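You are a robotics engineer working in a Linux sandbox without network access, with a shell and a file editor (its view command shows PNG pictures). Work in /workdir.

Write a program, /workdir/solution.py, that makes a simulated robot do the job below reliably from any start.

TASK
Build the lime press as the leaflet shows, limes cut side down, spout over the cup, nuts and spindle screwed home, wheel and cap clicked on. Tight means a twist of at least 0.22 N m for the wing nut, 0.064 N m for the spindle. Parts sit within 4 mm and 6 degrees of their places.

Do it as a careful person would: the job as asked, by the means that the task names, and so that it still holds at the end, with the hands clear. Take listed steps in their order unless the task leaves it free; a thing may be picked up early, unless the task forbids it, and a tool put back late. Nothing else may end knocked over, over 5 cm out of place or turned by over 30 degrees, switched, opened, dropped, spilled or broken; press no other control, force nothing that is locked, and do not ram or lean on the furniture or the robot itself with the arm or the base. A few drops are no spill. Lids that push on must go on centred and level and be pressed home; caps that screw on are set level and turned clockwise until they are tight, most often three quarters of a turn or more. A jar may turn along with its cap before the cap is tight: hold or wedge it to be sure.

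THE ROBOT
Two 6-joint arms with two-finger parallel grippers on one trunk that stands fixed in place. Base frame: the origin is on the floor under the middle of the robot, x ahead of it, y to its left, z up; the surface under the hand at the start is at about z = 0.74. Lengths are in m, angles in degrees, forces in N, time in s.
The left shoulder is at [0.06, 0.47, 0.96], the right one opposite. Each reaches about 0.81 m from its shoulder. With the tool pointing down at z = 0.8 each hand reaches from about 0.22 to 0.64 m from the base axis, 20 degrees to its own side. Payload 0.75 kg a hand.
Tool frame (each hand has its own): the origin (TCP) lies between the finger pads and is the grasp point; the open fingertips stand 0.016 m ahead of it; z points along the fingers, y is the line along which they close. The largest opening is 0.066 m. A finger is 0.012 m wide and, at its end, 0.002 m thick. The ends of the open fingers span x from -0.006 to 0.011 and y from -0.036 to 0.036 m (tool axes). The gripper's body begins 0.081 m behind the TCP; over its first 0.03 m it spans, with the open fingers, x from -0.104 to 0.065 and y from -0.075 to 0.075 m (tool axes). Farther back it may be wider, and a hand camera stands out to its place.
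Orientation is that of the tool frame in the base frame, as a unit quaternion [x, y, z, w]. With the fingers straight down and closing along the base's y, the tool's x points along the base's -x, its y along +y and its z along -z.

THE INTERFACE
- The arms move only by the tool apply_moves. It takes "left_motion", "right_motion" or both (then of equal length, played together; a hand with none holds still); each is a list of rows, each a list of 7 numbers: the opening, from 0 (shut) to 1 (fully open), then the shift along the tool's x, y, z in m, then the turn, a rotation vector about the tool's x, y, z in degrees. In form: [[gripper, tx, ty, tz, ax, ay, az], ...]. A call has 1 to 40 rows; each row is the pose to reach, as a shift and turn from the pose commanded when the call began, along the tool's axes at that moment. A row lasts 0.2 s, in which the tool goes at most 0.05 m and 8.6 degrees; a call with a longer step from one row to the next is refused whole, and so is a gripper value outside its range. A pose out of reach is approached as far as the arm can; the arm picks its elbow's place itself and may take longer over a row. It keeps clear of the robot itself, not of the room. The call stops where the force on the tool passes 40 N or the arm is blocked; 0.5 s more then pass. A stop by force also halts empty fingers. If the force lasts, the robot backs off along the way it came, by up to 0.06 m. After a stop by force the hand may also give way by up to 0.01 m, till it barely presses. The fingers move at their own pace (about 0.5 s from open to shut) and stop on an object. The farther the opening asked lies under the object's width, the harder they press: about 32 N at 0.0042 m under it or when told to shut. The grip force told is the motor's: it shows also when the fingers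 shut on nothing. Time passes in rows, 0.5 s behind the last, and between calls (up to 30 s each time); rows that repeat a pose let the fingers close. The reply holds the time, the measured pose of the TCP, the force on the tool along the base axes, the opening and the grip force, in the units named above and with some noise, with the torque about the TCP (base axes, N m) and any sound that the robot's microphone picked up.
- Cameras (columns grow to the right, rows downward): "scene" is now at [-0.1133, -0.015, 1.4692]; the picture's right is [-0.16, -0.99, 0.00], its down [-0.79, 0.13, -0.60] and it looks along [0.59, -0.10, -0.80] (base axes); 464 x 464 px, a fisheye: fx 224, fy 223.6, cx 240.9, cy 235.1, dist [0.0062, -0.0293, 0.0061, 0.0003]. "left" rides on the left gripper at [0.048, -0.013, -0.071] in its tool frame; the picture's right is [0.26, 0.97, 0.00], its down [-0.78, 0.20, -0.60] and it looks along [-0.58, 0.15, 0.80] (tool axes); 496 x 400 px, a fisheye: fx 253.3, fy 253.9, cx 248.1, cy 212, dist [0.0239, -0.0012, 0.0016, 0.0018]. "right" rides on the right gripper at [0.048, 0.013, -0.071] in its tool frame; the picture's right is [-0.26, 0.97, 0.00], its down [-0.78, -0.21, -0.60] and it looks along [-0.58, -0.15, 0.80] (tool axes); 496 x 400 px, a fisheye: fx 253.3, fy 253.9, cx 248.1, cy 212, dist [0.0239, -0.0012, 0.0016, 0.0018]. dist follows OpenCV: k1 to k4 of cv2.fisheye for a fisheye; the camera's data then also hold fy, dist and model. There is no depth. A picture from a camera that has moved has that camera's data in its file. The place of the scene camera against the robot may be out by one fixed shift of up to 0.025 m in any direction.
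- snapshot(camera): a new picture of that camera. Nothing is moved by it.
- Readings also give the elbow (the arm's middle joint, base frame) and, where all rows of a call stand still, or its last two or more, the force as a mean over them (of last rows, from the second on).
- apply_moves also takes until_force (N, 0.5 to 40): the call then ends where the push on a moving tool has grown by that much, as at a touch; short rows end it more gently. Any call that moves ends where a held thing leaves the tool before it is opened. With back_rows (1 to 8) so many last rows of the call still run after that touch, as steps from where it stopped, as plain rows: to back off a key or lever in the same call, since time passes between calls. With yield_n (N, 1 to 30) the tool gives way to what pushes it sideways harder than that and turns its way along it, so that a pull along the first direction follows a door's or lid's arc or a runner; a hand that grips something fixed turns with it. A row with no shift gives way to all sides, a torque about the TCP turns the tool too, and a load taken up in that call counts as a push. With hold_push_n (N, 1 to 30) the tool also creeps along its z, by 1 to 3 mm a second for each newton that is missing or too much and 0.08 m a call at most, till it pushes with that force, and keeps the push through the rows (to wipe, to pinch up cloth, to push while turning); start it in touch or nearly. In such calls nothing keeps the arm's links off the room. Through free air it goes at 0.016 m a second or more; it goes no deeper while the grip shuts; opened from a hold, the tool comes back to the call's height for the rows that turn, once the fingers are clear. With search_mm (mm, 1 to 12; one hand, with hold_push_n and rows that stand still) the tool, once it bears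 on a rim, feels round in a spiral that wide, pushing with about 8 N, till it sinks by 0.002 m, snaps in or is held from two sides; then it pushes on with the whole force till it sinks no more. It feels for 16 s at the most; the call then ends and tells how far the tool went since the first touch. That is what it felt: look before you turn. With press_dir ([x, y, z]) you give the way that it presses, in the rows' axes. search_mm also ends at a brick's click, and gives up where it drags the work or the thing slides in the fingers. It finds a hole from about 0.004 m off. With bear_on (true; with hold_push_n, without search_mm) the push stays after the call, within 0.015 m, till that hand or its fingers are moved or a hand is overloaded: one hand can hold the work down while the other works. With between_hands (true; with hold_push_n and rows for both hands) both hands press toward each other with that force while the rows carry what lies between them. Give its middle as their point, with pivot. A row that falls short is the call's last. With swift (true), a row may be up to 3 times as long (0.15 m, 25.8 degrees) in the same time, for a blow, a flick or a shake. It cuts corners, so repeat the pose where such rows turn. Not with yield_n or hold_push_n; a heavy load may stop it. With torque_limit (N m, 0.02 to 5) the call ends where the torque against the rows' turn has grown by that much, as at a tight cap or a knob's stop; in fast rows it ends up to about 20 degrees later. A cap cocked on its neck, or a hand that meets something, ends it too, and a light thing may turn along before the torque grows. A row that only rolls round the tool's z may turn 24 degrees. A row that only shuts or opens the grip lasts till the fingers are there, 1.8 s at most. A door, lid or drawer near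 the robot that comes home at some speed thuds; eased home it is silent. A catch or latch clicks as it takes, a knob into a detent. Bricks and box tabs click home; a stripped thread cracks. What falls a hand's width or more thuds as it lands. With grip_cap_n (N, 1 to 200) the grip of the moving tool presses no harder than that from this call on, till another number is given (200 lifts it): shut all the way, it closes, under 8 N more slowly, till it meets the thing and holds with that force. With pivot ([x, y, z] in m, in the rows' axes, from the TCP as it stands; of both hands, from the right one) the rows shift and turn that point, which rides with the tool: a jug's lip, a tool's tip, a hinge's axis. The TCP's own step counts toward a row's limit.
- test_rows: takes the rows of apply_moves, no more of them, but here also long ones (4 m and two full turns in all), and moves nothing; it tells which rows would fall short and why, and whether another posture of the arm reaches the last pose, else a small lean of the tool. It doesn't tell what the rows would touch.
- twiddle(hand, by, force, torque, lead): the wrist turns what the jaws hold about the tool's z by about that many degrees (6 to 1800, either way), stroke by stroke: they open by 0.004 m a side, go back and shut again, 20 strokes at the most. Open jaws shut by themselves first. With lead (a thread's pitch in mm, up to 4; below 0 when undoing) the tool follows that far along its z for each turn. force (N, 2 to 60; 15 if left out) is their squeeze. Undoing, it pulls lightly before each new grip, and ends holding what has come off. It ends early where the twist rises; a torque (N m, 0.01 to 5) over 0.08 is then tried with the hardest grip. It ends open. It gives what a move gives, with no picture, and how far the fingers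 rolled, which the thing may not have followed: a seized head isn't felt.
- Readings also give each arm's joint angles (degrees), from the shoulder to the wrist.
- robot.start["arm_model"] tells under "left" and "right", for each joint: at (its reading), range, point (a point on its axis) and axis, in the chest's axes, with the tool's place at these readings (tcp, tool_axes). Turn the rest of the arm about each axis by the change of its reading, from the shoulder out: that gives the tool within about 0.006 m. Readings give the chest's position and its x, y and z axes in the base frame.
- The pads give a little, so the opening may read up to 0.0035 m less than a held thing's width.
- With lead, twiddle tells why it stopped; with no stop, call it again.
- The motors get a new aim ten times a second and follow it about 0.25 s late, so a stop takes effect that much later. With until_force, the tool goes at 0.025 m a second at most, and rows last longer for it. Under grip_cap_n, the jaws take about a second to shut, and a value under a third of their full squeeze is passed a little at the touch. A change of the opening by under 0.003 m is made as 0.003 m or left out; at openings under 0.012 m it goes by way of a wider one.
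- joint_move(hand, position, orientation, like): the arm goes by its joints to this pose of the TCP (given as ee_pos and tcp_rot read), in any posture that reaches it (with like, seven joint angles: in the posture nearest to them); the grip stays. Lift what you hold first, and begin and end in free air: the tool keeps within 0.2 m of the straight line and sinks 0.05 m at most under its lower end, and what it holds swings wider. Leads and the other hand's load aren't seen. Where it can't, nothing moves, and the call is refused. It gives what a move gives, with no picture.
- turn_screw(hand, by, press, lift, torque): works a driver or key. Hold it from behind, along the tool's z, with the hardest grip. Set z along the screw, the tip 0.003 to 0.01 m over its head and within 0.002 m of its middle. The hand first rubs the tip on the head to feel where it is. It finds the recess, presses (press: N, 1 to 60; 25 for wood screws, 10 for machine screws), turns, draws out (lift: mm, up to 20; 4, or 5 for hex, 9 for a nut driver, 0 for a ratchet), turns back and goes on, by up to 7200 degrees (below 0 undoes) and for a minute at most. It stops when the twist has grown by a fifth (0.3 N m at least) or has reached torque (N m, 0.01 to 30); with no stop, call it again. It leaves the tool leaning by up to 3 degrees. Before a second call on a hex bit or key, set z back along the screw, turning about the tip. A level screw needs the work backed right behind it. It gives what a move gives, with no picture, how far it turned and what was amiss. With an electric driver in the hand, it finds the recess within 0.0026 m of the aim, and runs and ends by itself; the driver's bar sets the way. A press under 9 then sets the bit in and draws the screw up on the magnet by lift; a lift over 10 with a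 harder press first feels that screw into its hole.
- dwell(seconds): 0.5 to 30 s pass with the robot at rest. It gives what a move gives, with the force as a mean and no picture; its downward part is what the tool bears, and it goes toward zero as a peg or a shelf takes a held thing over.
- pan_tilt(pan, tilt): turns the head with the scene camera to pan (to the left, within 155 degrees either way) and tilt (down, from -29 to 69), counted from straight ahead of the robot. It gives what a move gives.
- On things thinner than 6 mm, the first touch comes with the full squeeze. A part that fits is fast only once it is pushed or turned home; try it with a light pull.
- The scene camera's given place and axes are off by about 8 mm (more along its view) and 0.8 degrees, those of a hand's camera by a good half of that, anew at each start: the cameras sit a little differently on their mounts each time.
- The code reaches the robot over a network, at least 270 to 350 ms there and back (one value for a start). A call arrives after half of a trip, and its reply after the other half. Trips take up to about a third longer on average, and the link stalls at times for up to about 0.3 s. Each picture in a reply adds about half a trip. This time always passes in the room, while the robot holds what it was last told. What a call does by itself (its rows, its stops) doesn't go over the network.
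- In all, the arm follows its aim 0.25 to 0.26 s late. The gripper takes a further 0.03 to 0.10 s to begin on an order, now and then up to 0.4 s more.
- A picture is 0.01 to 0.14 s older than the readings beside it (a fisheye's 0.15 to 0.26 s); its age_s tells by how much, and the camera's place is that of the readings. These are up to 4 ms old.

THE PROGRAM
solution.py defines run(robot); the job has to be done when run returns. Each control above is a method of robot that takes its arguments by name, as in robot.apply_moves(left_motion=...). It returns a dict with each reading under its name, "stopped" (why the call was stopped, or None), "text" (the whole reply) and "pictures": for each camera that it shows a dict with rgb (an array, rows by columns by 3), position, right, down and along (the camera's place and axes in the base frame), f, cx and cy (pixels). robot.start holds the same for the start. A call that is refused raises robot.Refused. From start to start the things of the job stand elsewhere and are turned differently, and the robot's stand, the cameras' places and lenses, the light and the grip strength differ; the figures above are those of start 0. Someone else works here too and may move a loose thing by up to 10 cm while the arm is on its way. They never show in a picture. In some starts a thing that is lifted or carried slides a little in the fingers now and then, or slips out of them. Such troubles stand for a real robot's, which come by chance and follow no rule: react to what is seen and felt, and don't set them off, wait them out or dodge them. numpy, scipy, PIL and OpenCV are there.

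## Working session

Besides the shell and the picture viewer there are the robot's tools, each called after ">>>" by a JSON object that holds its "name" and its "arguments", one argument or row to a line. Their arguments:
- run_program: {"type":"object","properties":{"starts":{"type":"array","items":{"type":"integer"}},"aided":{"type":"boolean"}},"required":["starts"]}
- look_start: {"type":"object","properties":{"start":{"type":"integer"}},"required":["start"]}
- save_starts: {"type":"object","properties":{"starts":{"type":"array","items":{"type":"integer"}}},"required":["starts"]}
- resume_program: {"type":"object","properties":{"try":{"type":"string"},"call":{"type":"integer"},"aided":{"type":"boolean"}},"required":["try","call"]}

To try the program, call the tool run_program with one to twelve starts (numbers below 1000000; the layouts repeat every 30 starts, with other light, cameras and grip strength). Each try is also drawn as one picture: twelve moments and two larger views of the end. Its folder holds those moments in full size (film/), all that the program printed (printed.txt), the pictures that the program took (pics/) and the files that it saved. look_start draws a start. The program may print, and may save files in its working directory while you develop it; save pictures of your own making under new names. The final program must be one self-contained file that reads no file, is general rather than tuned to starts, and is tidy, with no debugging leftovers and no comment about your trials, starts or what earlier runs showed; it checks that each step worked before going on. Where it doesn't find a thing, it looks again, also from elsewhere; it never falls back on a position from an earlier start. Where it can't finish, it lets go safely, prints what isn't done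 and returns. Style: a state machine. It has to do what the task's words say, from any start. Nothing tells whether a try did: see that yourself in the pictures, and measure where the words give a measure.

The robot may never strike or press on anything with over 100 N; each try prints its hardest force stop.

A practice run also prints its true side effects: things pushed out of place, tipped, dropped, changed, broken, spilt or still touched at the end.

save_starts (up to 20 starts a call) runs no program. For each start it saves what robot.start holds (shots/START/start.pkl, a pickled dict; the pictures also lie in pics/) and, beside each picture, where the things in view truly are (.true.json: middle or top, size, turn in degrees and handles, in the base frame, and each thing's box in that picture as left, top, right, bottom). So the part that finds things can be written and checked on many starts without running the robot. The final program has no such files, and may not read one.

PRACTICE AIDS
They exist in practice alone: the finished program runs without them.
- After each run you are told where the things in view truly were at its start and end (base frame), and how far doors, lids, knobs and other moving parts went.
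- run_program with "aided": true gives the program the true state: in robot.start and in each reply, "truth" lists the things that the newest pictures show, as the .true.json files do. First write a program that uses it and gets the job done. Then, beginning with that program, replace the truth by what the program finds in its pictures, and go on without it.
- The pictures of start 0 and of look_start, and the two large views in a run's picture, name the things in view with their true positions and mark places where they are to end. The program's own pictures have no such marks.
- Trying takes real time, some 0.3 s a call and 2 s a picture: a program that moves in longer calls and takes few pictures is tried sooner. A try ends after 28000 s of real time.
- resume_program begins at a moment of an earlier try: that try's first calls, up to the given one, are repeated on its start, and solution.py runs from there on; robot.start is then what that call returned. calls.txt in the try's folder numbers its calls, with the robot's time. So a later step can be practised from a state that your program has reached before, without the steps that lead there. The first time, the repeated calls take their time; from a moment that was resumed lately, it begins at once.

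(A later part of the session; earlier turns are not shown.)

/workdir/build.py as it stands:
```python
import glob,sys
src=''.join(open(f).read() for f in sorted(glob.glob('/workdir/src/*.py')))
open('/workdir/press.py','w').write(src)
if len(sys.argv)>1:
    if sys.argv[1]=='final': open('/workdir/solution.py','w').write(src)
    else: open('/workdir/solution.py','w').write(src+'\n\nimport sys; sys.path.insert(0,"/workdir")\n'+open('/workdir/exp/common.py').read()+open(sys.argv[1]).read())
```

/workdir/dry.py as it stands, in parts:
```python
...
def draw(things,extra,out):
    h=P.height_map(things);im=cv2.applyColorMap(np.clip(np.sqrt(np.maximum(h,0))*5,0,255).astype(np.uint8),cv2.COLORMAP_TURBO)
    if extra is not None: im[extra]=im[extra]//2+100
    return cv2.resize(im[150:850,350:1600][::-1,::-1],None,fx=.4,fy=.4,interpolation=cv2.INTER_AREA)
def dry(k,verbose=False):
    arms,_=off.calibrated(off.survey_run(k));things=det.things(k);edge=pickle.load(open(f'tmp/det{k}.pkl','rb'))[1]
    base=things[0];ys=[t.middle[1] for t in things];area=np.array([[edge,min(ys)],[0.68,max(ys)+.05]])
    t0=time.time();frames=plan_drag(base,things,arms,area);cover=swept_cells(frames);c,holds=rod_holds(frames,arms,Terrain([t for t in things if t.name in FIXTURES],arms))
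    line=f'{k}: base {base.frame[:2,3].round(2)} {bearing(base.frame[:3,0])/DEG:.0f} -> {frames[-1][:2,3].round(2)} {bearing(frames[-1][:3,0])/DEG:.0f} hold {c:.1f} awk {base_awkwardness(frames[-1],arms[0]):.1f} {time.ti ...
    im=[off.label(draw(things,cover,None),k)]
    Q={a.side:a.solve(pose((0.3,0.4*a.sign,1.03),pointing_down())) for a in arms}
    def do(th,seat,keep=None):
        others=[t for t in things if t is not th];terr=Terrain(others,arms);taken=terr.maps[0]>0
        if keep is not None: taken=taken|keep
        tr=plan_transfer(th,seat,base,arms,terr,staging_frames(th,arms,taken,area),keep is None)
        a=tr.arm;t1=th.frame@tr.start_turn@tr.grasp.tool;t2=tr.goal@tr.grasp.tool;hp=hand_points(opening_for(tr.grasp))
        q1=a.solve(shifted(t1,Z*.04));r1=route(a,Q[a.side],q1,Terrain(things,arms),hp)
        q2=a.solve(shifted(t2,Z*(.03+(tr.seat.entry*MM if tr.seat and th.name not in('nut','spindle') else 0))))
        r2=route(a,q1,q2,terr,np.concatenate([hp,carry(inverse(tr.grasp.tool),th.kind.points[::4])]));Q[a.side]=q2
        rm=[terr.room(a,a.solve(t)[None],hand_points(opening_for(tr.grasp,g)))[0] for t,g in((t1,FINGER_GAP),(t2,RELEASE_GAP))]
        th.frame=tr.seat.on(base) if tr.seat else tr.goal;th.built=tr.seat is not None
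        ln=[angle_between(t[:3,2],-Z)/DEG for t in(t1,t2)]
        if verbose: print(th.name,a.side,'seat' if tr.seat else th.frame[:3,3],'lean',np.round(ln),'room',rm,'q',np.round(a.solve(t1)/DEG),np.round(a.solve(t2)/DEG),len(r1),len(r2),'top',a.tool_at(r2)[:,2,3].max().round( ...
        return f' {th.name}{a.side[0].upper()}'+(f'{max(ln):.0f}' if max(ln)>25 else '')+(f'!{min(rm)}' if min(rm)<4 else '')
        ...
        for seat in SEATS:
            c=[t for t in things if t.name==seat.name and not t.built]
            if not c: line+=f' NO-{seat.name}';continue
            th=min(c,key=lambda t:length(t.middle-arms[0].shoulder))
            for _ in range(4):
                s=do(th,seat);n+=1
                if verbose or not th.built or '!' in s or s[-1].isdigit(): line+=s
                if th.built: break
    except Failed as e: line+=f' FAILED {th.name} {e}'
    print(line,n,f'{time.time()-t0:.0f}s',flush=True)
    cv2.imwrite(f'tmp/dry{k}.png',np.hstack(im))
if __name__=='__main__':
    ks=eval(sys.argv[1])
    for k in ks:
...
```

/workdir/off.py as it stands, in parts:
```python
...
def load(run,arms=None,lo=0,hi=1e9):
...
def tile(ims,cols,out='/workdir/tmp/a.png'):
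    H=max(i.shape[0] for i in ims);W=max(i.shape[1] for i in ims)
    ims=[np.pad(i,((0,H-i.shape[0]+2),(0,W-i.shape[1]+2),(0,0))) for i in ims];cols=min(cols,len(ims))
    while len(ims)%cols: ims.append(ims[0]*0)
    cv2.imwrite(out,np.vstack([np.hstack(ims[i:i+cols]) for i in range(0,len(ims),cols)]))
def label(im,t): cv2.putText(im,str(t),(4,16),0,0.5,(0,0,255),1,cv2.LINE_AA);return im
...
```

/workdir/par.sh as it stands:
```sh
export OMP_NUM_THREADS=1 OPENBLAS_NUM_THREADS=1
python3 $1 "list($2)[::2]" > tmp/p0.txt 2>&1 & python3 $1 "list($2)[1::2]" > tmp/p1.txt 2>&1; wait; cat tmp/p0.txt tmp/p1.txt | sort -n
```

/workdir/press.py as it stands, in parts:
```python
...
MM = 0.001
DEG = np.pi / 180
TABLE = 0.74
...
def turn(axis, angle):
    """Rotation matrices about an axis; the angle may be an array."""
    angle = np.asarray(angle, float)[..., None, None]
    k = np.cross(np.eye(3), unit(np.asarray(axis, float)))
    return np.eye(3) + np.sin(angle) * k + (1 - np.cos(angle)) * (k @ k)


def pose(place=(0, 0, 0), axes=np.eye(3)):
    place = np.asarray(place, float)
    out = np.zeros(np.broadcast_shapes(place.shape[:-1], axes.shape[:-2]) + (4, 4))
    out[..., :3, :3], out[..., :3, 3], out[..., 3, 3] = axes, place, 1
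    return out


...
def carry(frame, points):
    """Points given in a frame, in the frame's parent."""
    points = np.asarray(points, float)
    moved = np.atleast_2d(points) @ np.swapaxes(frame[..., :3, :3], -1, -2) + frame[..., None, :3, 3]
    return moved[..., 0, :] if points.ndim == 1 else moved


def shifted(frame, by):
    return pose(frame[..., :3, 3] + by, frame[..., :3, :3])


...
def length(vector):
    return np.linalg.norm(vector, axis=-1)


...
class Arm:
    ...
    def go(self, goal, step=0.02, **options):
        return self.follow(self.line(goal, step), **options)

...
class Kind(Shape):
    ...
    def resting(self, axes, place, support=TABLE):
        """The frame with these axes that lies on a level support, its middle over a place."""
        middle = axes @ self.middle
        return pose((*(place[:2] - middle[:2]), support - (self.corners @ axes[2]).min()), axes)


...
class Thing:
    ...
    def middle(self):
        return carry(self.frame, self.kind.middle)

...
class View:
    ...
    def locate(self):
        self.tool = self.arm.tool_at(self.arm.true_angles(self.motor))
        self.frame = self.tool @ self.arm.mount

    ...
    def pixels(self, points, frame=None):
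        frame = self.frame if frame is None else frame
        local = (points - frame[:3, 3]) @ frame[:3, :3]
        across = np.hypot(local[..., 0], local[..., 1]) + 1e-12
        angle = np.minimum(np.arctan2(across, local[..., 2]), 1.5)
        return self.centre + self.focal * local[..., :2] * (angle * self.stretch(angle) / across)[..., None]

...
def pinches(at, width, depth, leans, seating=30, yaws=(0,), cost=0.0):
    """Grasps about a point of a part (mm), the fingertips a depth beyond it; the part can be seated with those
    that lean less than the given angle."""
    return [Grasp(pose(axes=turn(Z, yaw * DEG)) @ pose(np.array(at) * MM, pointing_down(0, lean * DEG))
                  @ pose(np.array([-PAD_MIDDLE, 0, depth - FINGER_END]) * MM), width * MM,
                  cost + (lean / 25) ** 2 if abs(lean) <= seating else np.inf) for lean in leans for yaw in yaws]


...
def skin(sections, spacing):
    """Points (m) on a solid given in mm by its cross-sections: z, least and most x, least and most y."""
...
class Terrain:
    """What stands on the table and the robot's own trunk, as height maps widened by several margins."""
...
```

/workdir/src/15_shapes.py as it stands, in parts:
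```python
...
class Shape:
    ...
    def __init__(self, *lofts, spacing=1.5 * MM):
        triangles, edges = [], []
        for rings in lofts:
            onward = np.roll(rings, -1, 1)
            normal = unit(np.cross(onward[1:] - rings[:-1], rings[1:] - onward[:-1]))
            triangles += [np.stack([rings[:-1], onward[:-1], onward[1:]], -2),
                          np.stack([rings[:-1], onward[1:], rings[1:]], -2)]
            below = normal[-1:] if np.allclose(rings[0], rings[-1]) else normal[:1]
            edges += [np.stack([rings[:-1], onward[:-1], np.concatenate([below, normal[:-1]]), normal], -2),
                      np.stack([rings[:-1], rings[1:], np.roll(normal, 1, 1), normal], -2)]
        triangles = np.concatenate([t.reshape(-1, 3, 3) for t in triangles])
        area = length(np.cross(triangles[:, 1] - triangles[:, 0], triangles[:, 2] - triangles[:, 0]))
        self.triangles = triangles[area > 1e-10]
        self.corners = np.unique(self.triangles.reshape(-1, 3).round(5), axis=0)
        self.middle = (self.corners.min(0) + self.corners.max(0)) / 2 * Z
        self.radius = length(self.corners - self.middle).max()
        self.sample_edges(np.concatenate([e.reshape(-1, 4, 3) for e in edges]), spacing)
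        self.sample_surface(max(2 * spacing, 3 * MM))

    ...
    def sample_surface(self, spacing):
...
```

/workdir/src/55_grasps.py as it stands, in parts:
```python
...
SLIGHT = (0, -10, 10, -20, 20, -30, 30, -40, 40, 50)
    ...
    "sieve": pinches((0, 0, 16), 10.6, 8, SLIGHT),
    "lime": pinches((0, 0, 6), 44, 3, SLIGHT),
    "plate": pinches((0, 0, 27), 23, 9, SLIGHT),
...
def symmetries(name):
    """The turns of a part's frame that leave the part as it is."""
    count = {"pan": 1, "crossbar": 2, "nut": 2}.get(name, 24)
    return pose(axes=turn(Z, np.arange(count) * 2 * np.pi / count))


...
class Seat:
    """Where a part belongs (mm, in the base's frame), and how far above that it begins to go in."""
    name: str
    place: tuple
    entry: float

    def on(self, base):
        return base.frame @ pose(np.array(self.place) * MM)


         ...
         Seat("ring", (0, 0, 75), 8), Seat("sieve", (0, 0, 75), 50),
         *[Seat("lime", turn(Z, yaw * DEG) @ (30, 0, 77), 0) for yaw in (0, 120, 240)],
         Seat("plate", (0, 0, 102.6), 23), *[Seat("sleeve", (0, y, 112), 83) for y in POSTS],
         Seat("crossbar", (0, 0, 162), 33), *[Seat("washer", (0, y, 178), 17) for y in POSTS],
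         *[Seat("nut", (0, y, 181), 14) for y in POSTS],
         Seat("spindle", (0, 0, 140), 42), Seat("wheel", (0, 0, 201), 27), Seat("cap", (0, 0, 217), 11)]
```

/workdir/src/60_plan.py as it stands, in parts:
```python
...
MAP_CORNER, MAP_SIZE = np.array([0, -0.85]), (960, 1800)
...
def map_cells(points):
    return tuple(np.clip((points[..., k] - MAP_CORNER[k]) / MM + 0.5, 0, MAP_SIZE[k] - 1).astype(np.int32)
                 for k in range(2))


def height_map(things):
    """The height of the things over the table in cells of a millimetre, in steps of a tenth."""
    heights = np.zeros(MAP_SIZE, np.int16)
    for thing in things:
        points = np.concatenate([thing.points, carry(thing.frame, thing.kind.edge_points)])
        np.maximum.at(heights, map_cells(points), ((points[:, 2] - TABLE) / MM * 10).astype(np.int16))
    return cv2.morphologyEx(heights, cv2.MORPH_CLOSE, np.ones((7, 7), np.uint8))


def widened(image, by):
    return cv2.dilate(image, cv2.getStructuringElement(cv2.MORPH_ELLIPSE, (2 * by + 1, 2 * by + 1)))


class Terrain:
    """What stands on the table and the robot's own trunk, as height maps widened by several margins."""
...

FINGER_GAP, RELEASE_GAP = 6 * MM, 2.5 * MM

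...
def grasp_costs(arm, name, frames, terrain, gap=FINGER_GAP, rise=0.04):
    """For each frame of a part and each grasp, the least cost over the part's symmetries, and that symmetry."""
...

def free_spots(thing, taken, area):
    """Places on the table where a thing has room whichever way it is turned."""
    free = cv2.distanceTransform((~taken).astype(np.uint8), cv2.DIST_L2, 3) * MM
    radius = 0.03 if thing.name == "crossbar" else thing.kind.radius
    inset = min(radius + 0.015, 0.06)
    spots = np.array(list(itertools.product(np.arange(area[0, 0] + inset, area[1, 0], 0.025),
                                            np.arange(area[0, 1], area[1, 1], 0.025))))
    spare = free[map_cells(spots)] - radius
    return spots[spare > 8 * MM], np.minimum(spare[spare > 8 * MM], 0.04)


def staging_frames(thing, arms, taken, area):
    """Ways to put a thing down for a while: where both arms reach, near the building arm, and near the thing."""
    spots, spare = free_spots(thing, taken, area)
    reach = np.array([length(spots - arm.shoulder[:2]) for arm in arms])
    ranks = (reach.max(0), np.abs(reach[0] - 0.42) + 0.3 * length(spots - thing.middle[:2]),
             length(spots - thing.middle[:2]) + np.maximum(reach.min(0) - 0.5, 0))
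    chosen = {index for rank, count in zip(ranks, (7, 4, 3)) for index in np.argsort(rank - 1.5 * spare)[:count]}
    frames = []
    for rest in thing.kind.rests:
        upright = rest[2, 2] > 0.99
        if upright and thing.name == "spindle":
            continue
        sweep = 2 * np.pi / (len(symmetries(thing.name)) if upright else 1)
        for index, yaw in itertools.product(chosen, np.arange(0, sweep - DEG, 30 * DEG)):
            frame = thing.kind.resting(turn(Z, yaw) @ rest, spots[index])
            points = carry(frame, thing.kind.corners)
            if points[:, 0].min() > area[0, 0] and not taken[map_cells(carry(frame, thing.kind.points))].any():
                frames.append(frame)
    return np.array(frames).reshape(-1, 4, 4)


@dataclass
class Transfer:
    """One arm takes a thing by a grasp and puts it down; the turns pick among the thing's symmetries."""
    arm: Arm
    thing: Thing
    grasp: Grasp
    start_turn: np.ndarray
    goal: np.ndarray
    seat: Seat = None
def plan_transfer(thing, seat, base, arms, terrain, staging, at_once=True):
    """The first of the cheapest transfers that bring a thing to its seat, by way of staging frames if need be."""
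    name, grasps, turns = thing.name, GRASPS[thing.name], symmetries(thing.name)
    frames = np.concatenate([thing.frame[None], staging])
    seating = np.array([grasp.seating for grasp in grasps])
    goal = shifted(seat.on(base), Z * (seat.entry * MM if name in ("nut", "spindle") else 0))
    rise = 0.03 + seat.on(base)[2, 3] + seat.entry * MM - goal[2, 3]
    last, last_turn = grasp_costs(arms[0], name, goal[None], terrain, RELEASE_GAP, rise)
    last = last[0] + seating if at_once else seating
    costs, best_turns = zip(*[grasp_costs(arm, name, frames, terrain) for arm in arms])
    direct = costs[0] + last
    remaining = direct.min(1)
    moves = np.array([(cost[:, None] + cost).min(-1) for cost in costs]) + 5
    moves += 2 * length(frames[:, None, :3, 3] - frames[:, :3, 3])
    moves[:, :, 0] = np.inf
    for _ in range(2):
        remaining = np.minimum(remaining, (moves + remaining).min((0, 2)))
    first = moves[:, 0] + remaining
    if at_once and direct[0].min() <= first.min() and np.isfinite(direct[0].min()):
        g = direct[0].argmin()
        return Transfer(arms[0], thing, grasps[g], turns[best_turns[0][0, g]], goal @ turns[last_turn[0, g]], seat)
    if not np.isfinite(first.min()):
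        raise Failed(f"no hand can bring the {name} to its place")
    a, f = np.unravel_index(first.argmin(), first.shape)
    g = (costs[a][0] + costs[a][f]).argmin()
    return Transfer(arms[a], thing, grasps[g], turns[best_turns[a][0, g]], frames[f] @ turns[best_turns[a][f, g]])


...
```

View /workdir/tmp/a.png

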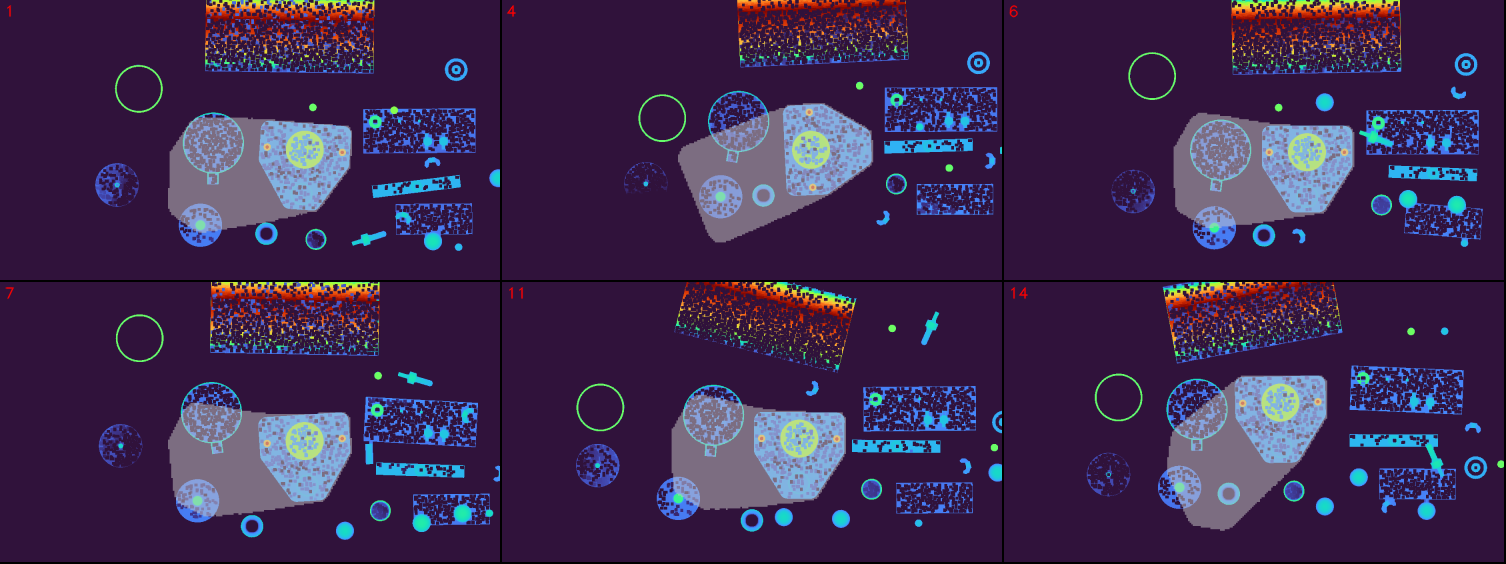

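```bash
cd /workdir; cat > tmp/lime.py <<'EOF'
from press import *
import itertools
F=skin([(16, -1.3, 9, 0, 2.3), (-36, -21, 23, 5, 25), (-50, -26, 28, 6, 26), (-70, -23, 23, 6, 26)], 0.5)
for zc,drop,R in ((6,0,30),(7,3,29),(8,5,29),(8,8,29)):
    out=[]
    for lean in (-40,-35,-30,-25,-20,20,25,30,35,40):
        g=pinches((0,0,zc),44,3,[lean],yaws=[0 if lean>0 else 180])[0]
        f=F+[0,.022+.002,0];p=carry(pose((R*MM,0,(2+drop)*MM))@g.tool,f);p=p[p[:,2]<.05]
        out.append((lean,round(55.7-length(p[:,:2]).max()/MM,1),round(p[:,2].min()/MM-2-drop,1)))
    print(zc,drop,R,[(l,float(a),float(b)) for l,a,b in out])
import off,pickle
arms,V=off.load('014_start0')
for a,(o,s,m) in zip(arms,pickle.load(open('tmp/cal_007_start0.pkl','rb'))[0]): a.offset,a.sag,a.mount=o,s,m
for v in V: v.locate()
T=[np.array(eval(l.rsplit(' ',1)[0])) for l in open('runs/014_start0/printed.txt').read().split('\n')[1:4]]
ims=[]
S=np.array([(16, -1.3, 9, 0, 2.3), (-36, -21, 23, 5, 25), (-50, -26, 28, 6, 26), (-70, -23, 23, 6, 26)])
for v,t in zip(V,T):
    t=t@pose((-.001,.0005,.0035));c=carry(t,(0,0,-.03));u0=v.pixels(c);k=6;M=np.array([[-k,0,300+k*u0[0]],[0,-k,320+k*u0[1]]])
    im=cv2.warpAffine(np.ascontiguousarray(v.rgb[...,::-1]),M,(600,640),flags=cv2.INTER_CUBIC);im=(255*np.clip(im/150.,0,1)**0.7).astype(np.uint8)
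    for side in (1,-1):
        for a,b in itertools.product((1,2),(3,4)):
            p=np.column_stack([S[:,a],(S[:,b]+15)*side,S[:,0]])*MM;px=v.pixels(carry(t,p))@M[:,:2].T+M[:,2]
            cv2.polylines(im,[px.astype(np.int32)],False,(255,0,255) if b==4 else (0,200,0),1,cv2.LINE_AA)
    ims.append(im)
off.tile(ims,3)
EOF
python3 tmp/lime.py
```

```text
6 0 30 [(-40, -8.5, 0.8), (-35, -4.5, 1.0), (-30, -1.4, 1.2), (-25, 2.0, 1.4), (-20, 0.6, 1.6), (20, -0.9, 1.2), (25, 1.5, 0.8), (30, 0.8, 0.5), (35, -1.7, 0.2), (40, -4.8, -0.0)]
7 3 29 [(-40, -7.7, 1.8), (-35, -3.9, 2.0), (-30, -0.2, 2.2), (-25, 3.5, 2.4), (-20, 2.3, 2.6), (20, 1.1, 2.2), (25, 3.1, 1.8), (30, 2.7, 1.5), (35, -1.4, 1.2), (40, -4.3, 1.0)]
8 5 29 [(-40, -6.5, 2.8), (-35, -3.2, 3.0), (-30, 1.6, 3.2), (-25, 4.6, 3.4), (-20, 3.2, 3.6), (20, 1.9, 3.2), (25, 4.0, 2.8), (30, 4.2, 2.5), (35, 0.7, 2.2), (40, -3.5, 2.0)]
8 8 29 [(-40, -5.5, 2.8), (-35, -0.7, 3.0), (-30, 3.3, 3.2), (-25, 5.8, 3.4), (-20, 3.9, 3.6), (20, 2.9, 3.2), (25, 4.9, 2.8), (30, 5.6, 2.5), (35, 2.5, 2.2), (40, -2.4, 2.0)]
```

View /workdir/tmp/a.png

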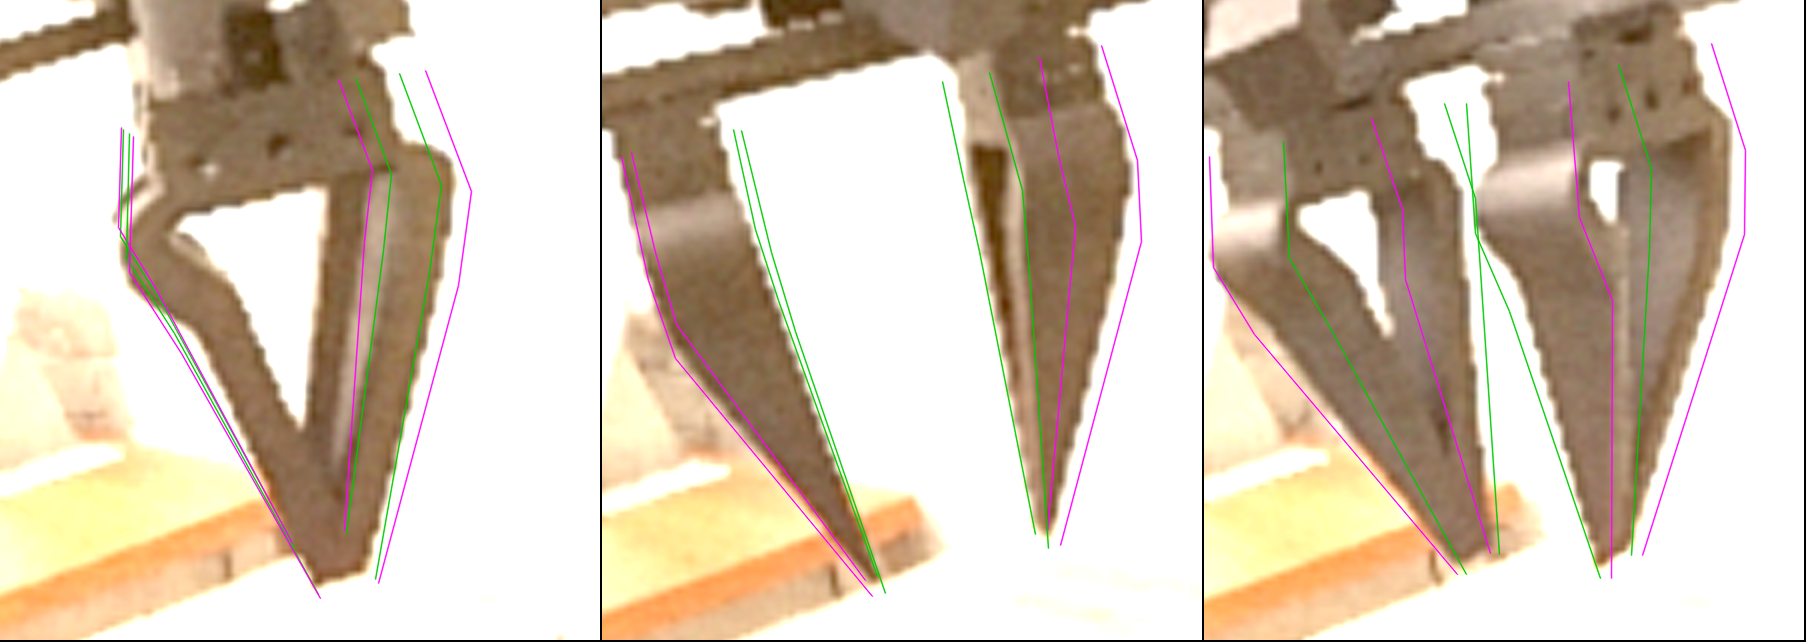

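```bash
cd /workdir; python3 - <<'EOF'
s=open('src/60_plan.py').read()
old=s[s.index('def height_map'):s.index('def widened')]
new='''def height_map(things):
    """The height of the things over the table in cells of a millimetre, in steps of a tenth."""
    heights = np.zeros(MAP_SIZE, np.int16)
    for thing in things:
        points = np.concatenate([thing.points, carry(thing.frame, thing.kind.edge_points)])
        own, cells = np.zeros_like(heights), map_cells(points)
        np.maximum.at(own, cells, ((points[:, 2] - TABLE) / MM * 10).astype(np.int16))
        window = tuple(slice(max(cell.min() - 20, 0), cell.max() + 20) for cell in cells)
        kernel = np.ones((int(4 * thing.kind.spacing / MM) | 1,) * 2, np.uint8)
        heights[window] = np.maximum(heights[window], cv2.morphologyEx(own[window], cv2.MORPH_CLOSE, kernel))
    return heights


'''
s=s.replace(old,new)
old=s[s.index('def free_spots'):s.index('@dataclass\nclass Transfer')]
new='''def staging_frames(thing, arms, taken, area):
    """Ways to put a thing down for a while: where both arms reach, near the building arm, and near the thing."""
    kind, free = thing.kind, cv2.distanceTransform((~taken).astype(np.uint8), cv2.DIST_L2, 3) * MM
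    spots = np.array(list(itertools.product(*[np.arange(low, high, 0.02) for low, high in area.T])))
    inside = np.minimum(spots - area[0], area[1] - spots).min(1) - 0.012
    spare = np.minimum(free[map_cells(spots)], inside + 0.012) - np.ptp(kind.corners[:, :2], axis=0).min() / 2
    spots, spare = spots[spare > 0.014], np.minimum(spare[spare > 0.014], 0.045)
    reach = np.array([length(spots - arm.shoulder[:2]) for arm in arms])
    away = length(spots - thing.middle[:2])
    chosen = []
    for rank, count in ((reach.max(0), 7), (np.abs(reach[0] - 0.42) + 0.3 * away, 4),
                        (away + np.maximum(reach.min(0) - 0.5, 0), 3)):
        rank = rank - 1.5 * spare
        for _ in range(min(count, len(spots))):
            chosen.append(spots[rank.argmin()])
            rank[length(spots - chosen[-1]) < 0.03] += 1
    frames = []
    for rest in kind.rests[thing.name == "spindle":]:
        sweep = 2 * np.pi / (len(symmetries(thing.name)) if rest[2, 2] > 0.99 else 1)
        for spot, yaw in itertools.product(np.unique(chosen, axis=0), np.arange(0, sweep - DEG, 30 * DEG)):
            frame = kind.resting(turn(Z, yaw) @ rest, spot)
            points = carry(frame, kind.points)
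            if (points[:, :2] > area[0]).all() and (points[:, :2] < area[1]).all() \\
                    and free[map_cells(points)].min() > 0.012:
                frames.append(frame)
    return np.array(frames).reshape(-1, 4, 4)


'''
s=s.replace(old,new)
s=s.replace("    inside = np.minimum(spots - area[0], area[1] - spots).min(1) - 0.012\n    spare = np.minimum(free[map_cells(spots)], inside + 0.012)","    inside = np.minimum(spots - area[0], area[1] - spots).min(1)\n    spare = np.minimum(free[map_cells(spots)], inside)")
s=s.replace("FINGER_GAP, RELEASE_GAP = 6 * MM, 2.5 * MM","FINGER_GAP, RELEASE_GAP = 6 * MM, 2 * MM")
s=s.replace('''    goal = shifted(seat.on(base), Z * (seat.entry * MM if name in ("nut", "spindle") else 0))
    rise = 0.03 + seat.on(base)[2, 3] + seat.entry * MM - goal[2, 3]
    last, last_turn = grasp_costs(arms[0], name, goal[None], terrain, RELEASE_GAP, rise)
''','''    goal = seat.on(base)
    last, last_turn = grasp_costs(arms[0], name, shifted(goal, Z * seat.release * MM)[None], terrain, RELEASE_GAP,
                                  (25 + seat.entry - seat.release) * MM)
''')
open('src/60_plan.py','w').write(s)
s=open('src/15_shapes.py').read()
s=s.replace("        self.sample_surface(max(2 * spacing, 3 * MM))","        self.spacing = max(2 * spacing, 3 * MM)\n        self.sample_surface(self.spacing)")
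open('src/15_shapes.py','w').write(s)
s=open('src/55_grasps.py').read()
s=s.replace('''"lime": pinches((0, 0, 6), 44, 3, SLIGHT),''','''"lime": pinches((0, 0, 7), 44, 3, (0, -12, 12, -25, 25, -38, 38, 50)),''')
s=s.replace('''    """Where a part belongs (mm, in the base's frame), and how far above that it begins to go in."""
    name: str
    place: tuple
    entry: float
''','''    """Where a part belongs (mm, in the base's frame), how far above that it begins to go in, and how far above
    that it is let go."""
    name: str
    place: tuple
    entry: float
    release: float = 0
''')
s=s.replace("(30, 0, 77), 0)","(29.5, 0, 77), 3, 4)").replace('(0, y, 181), 14)','(0, y, 181), 14, 12)').replace('(0, 0, 140), 42)','(0, 0, 140), 42, 38)').replace('(0, y, 178), 17)','(0, y, 178), 17, 2)')
open('src/55_grasps.py','w').write(s)
s=open('dry.py').read()
s=s.replace("ys=[t.middle[1] for t in things];area=np.array([[edge,min(ys)],[0.68,max(ys)+.05]])","ys=np.concatenate([t.points[:,1] for t in things]);area=np.array([[edge,min(ys)],[0.76,max(ys)+.17]])")
s=s.replace("t2=tr.goal@tr.grasp.tool;","t2=shifted(tr.goal,Z*(tr.seat.release*MM if tr.seat else 0))@tr.grasp.tool;").replace("(tr.seat.entry*MM if tr.seat and th.name not in('nut','spindle') else 0)","((tr.seat.entry-tr.seat.release)*MM if tr.seat else 0)")
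open('dry.py','w').write(s)
EOF
python3 build.py; timeout 575 bash par.sh dry.py "range(0,16)"
```

```text
0: base [0.44 0.09] -178 -> [0.46 0.2 ] 142 hold 1.9 awk 1.1 4s | panL || limeL27!2 limeR limeL25 limeR limeL25!2 sleeveL30 sleeveR crossbarR washerR washerR nutR50 nutR50 spindleR26 spindleL45 wheelR capR 32 52s
1: base [ 0.48 -0.01] 176 -> [0.43 0.2 ] 146 hold 1.8 awk 0.0 4s | panL plateL strainerL || limeR25 limeL25!2 limeR limeL25 limeR limeL25 sleeveR30 sleeveR crossbarR washerR washerR nutR50!2 nutR nutR50 spindleR!2 spindleL55 wheelR capR 36 52s
2: base [0.56 0.08] -177 -> [0.4  0.15] 143 hold 1.8 awk 0.1 4s | strainerL spindleL || limeR limeL25!2 limeR limeL25 limeR limeL25 sleeveR sleeveR crossbarR crossbarL!2 washerR washerR nutR60 nutR nutL50 spindleL55 wheelR capR 35 31s
3: base [0.48 0.09] -180 -> [0.39 0.15] 150 hold 1.9 awk 0.2 4s | panL strainerL FAILED spindle no hand can bring the spindle to its place 2 12s
4: base [ 0.47 -0.02] -87 -> [0.39 0.2 ] -67 hold 2.6 awk 0.1 4s | panL plateL strainerL || cupR limeR limeL25 limeR limeL25!2 limeR25 limeL25!2 sleeveR31 sleeveR crossbarR washerR washerR nutR50 nutR60 spindleR spindleL45 wheelR30 capR 36 57s
5: base [ 0.51 -0.02] 175 -> [0.43 0.18] 145 hold 1.8 awk 0.1 4s | panL plateL strainerL || limeL!2 limeR limeL25 limeR limeL25 sleeveR sleeveR crossbarR washerR washerR nutR nutR50 nutR60 spindleR30 spindleL45 wheelR capR 35 46s
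6: base [ 0.47 -0.01] -180 -> [0.45 0.2 ] 150 hold 1.8 awk 0.3 4s | panL plateL || cupR limeR38 limeL25!2 limeR limeL25 limeR limeL25!2 sleeveL31 sleeveR crossbarR washerR washerR nutR nutR50 nutR nutR50 FAILED spindle no hand can bring the spindle to its place 31 68s
7: base [ 0.45 -0.01] -176 -> [0.43 0.2 ] 154 hold 1.9 awk 0.1 4s | panL plateL || cupR limeL25!2 limeR limeL25 limeR limeL25!2 sleeveR60 sleeveR crossbarR washerR washerR nutR50 nutR50 spindleR spindleL45 wheelR capR 34 69s
8: base [0.57 0.09] 180 -> [0.45 0.2 ] 140 hold 2.4 awk 0.2 3s | plateL strainerL nutL50 || FAILED cup the left arm has no free way 3 6s
9: base [0.47 0.04] -180 -> [0.36 0.15] 160 hold 1.9 awk 0.1 4s | plateL strainerL || cupL31 limeL26!0 limeR limeL25 limeR limeL25!2 sleeveR31 sleeveR crossbarR washerR washerR nutR50 nutR50 FAILED spindle no hand can bring the spindle to its place 27 35s
10: base [0.48 0.15] 175 -> [0.45 0.2 ] 145 hold 1.8 awk 0.2 4s | || limeL32!2 limeR limeL25!2 limeR limeL25 sleeveR sleeveR crossbarR washerR washerR nutL50 nutR nutR50 spindleR spindleL45 wheelR capR 32 31s
11: base [0.46 0.01] 180 -> [0.45 0.2 ] 150 hold 1.8 awk 0.3 3s | panL plateL || cupR limeL!2 limeL26 limeR limeL25 sleeveR40 sleeveR crossbarR washerR washerR nutR48 nutR50 nutR49 spindleR41 spindleL45 wheelR capR 34 47s
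12: base [ 0.38 -0.06] 92 -> [0.33 0.09] 122 hold 1.7 awk 0.0 4s | plateL strainerL || cupR limeR limeL limeL25!2 limeR limeL25 limeR limeL25!2 sleeveR sleeveR crossbarR crossbarL40 washerR washerR nutR30 nutL nutL50 FAILED nut no hand can bring the nut to its place 31 45s
13: base [0.47 0.04] 180 -> [0.34 0.11] 140 hold 1.9 awk 0.2 4s | strainerL || cupL30 limeR39 limeL38 limeL25!2 limeR limeL25 limeR limeL25!2 sleeveR crossbarR crossbarL!2 washerR washerR FAILED nut no hand can bring the nut to its place 23 33s
14: base [0.55 0.06] -179 -> [0.4  0.21] 171 hold 1.8 awk 0.0 4s | panL plateL strainerL || limeL25!2 limeR limeL25 limeR limeL25!2 sleeveR40 sleeveR crossbarR washerR washerR FAILED nut no hand can bring the nut to its place 24 38s
15: base [0.52 0.12] -95 -> [0.39 0.18] -75 hold 2.1 awk 0.4 4s | panL plateL strainerL || limeL29 limeR limeL25!2 limeR limeL25!2 sleeveR sleeveR32 crossbarR washerR washerR nutR50 nutR49 spindleR spindleL45 wheelR 33 52s
```

```bash
cd /workdir; python3 - <<'EOF'
s=open('dry.py').read()
s=s.replace("    except Failed as e: line+=f' FAILED {th.name} {e}'","""    except Failed as e:
        line+=f' FAILED {th.name} {e}'
        terr=Terrain([t for t in things if t is not th],arms);st=staging_frames(th,arms,terr.maps[0]>0,area)
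        line+=f' [at {th.frame[:3,3].round(3)} axis {th.frame[:3,2].round(2)} y {th.frame[:3,1].round(2)} pick {[grasp_costs(a,th.name,th.frame[None],terr)[0].min().round(1) for a in arms]} staging {len(st)} {[grasp_costs(a,th.name,st,terr)[0].min().round(1) for a in arms]}]'.replace('np.float64','')
        im.append(draw(things,None,None))""")
open('dry.py','w').write(s)
EOF
timeout 575 bash par.sh dry.py "[3,6,8,9,12,13,14]" | sed 's/|.*FAILED/FAILED/'; python3 - <<'EOF'
import cv2,off
off.tile([off.label(cv2.imread(f'tmp/dry{k}.png')[:,-500:].copy(),k) for k in (3,6,8,9,12,13,14)],3)
EOF
```

```text
3: base [0.48 0.09] -180 -> [0.39 0.15] 150 hold 1.9 awk 0.2 4s FAILED spindle no hand can bring the spindle to its place [at [ 0.58  -0.074  0.754] axis [-0.83  0.55 -0.02] y [-0.55 -0.83  0.03] pick [(inf), (inf)] staging 86 [(0.6), (0.6)]] 2 13s
6: base [ 0.47 -0.01] -180 -> [0.45 0.2 ] 150 hold 1.8 awk 0.3 3s FAILED spindle no hand can bring the spindle to its place [at [ 0.488 -0.222  0.753] axis [0.35 0.92 0.18] y [-0.93  0.35  0.03] pick [(inf), (inf)] staging 160 [(0.6), (0.6)]] 31 54s
8: base [0.57 0.09] 180 -> [0.45 0.2 ] 140 hold 2.4 awk 0.2 4s FAILED cup the left arm has no free way [at [0.366 0.006 0.741] axis [ 0.   -0.01  1.  ] y [-0.08  1.    0.01] pick [(0.7), (0.8)] staging 11 [(0.6), (0.6)]] 3 9s
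9: base [0.47 0.04] -180 -> [0.36 0.15] 160 hold 1.9 awk 0.1 4s FAILED spindle no hand can bring the spindle to its place [at [ 0.714 -0.263  0.746] axis [ 0.44 -0.88  0.18] y [ 0.9   0.45 -0.02] pick [(inf), (inf)] staging 158 [(0.6), (0.6)]] 27 34s
12: base [ 0.38 -0.06] 92 -> [0.33 0.09] 122 hold 1.7 awk 0.0 4s FAILED nut no hand can bring the nut to its place [at [ 0.604 -0.338  0.749] axis [-0.04  1.    0.01] y [-1.   -0.04 -0.  ] pick [(inf), (inf)] staging 252 [(0.6), (0.6)]] 31 42s
13: base [0.47 0.04] 180 -> [0.34 0.11] 140 hold 1.9 awk 0.2 3s FAILED nut no hand can bring the nut to its place [at [ 0.444 -0.186  0.747] axis [0.76 0.65 0.03] y [-0.62  0.74 -0.27] pick [(inf), (inf)] staging 252 [(0.6), (0.6)]] 23 31s
14: base [0.55 0.06] -179 -> [0.4  0.21] 171 hold 1.8 awk 0.0 4s FAILED nut no hand can bring the nut to its place [at [ 0.3   -0.203  0.748] axis [-0.79 -0.61 -0.07] y [ 0.61 -0.78 -0.09] pick [(inf), (inf)] staging 229 [(0.6), (0.6)]] 24 39s
```

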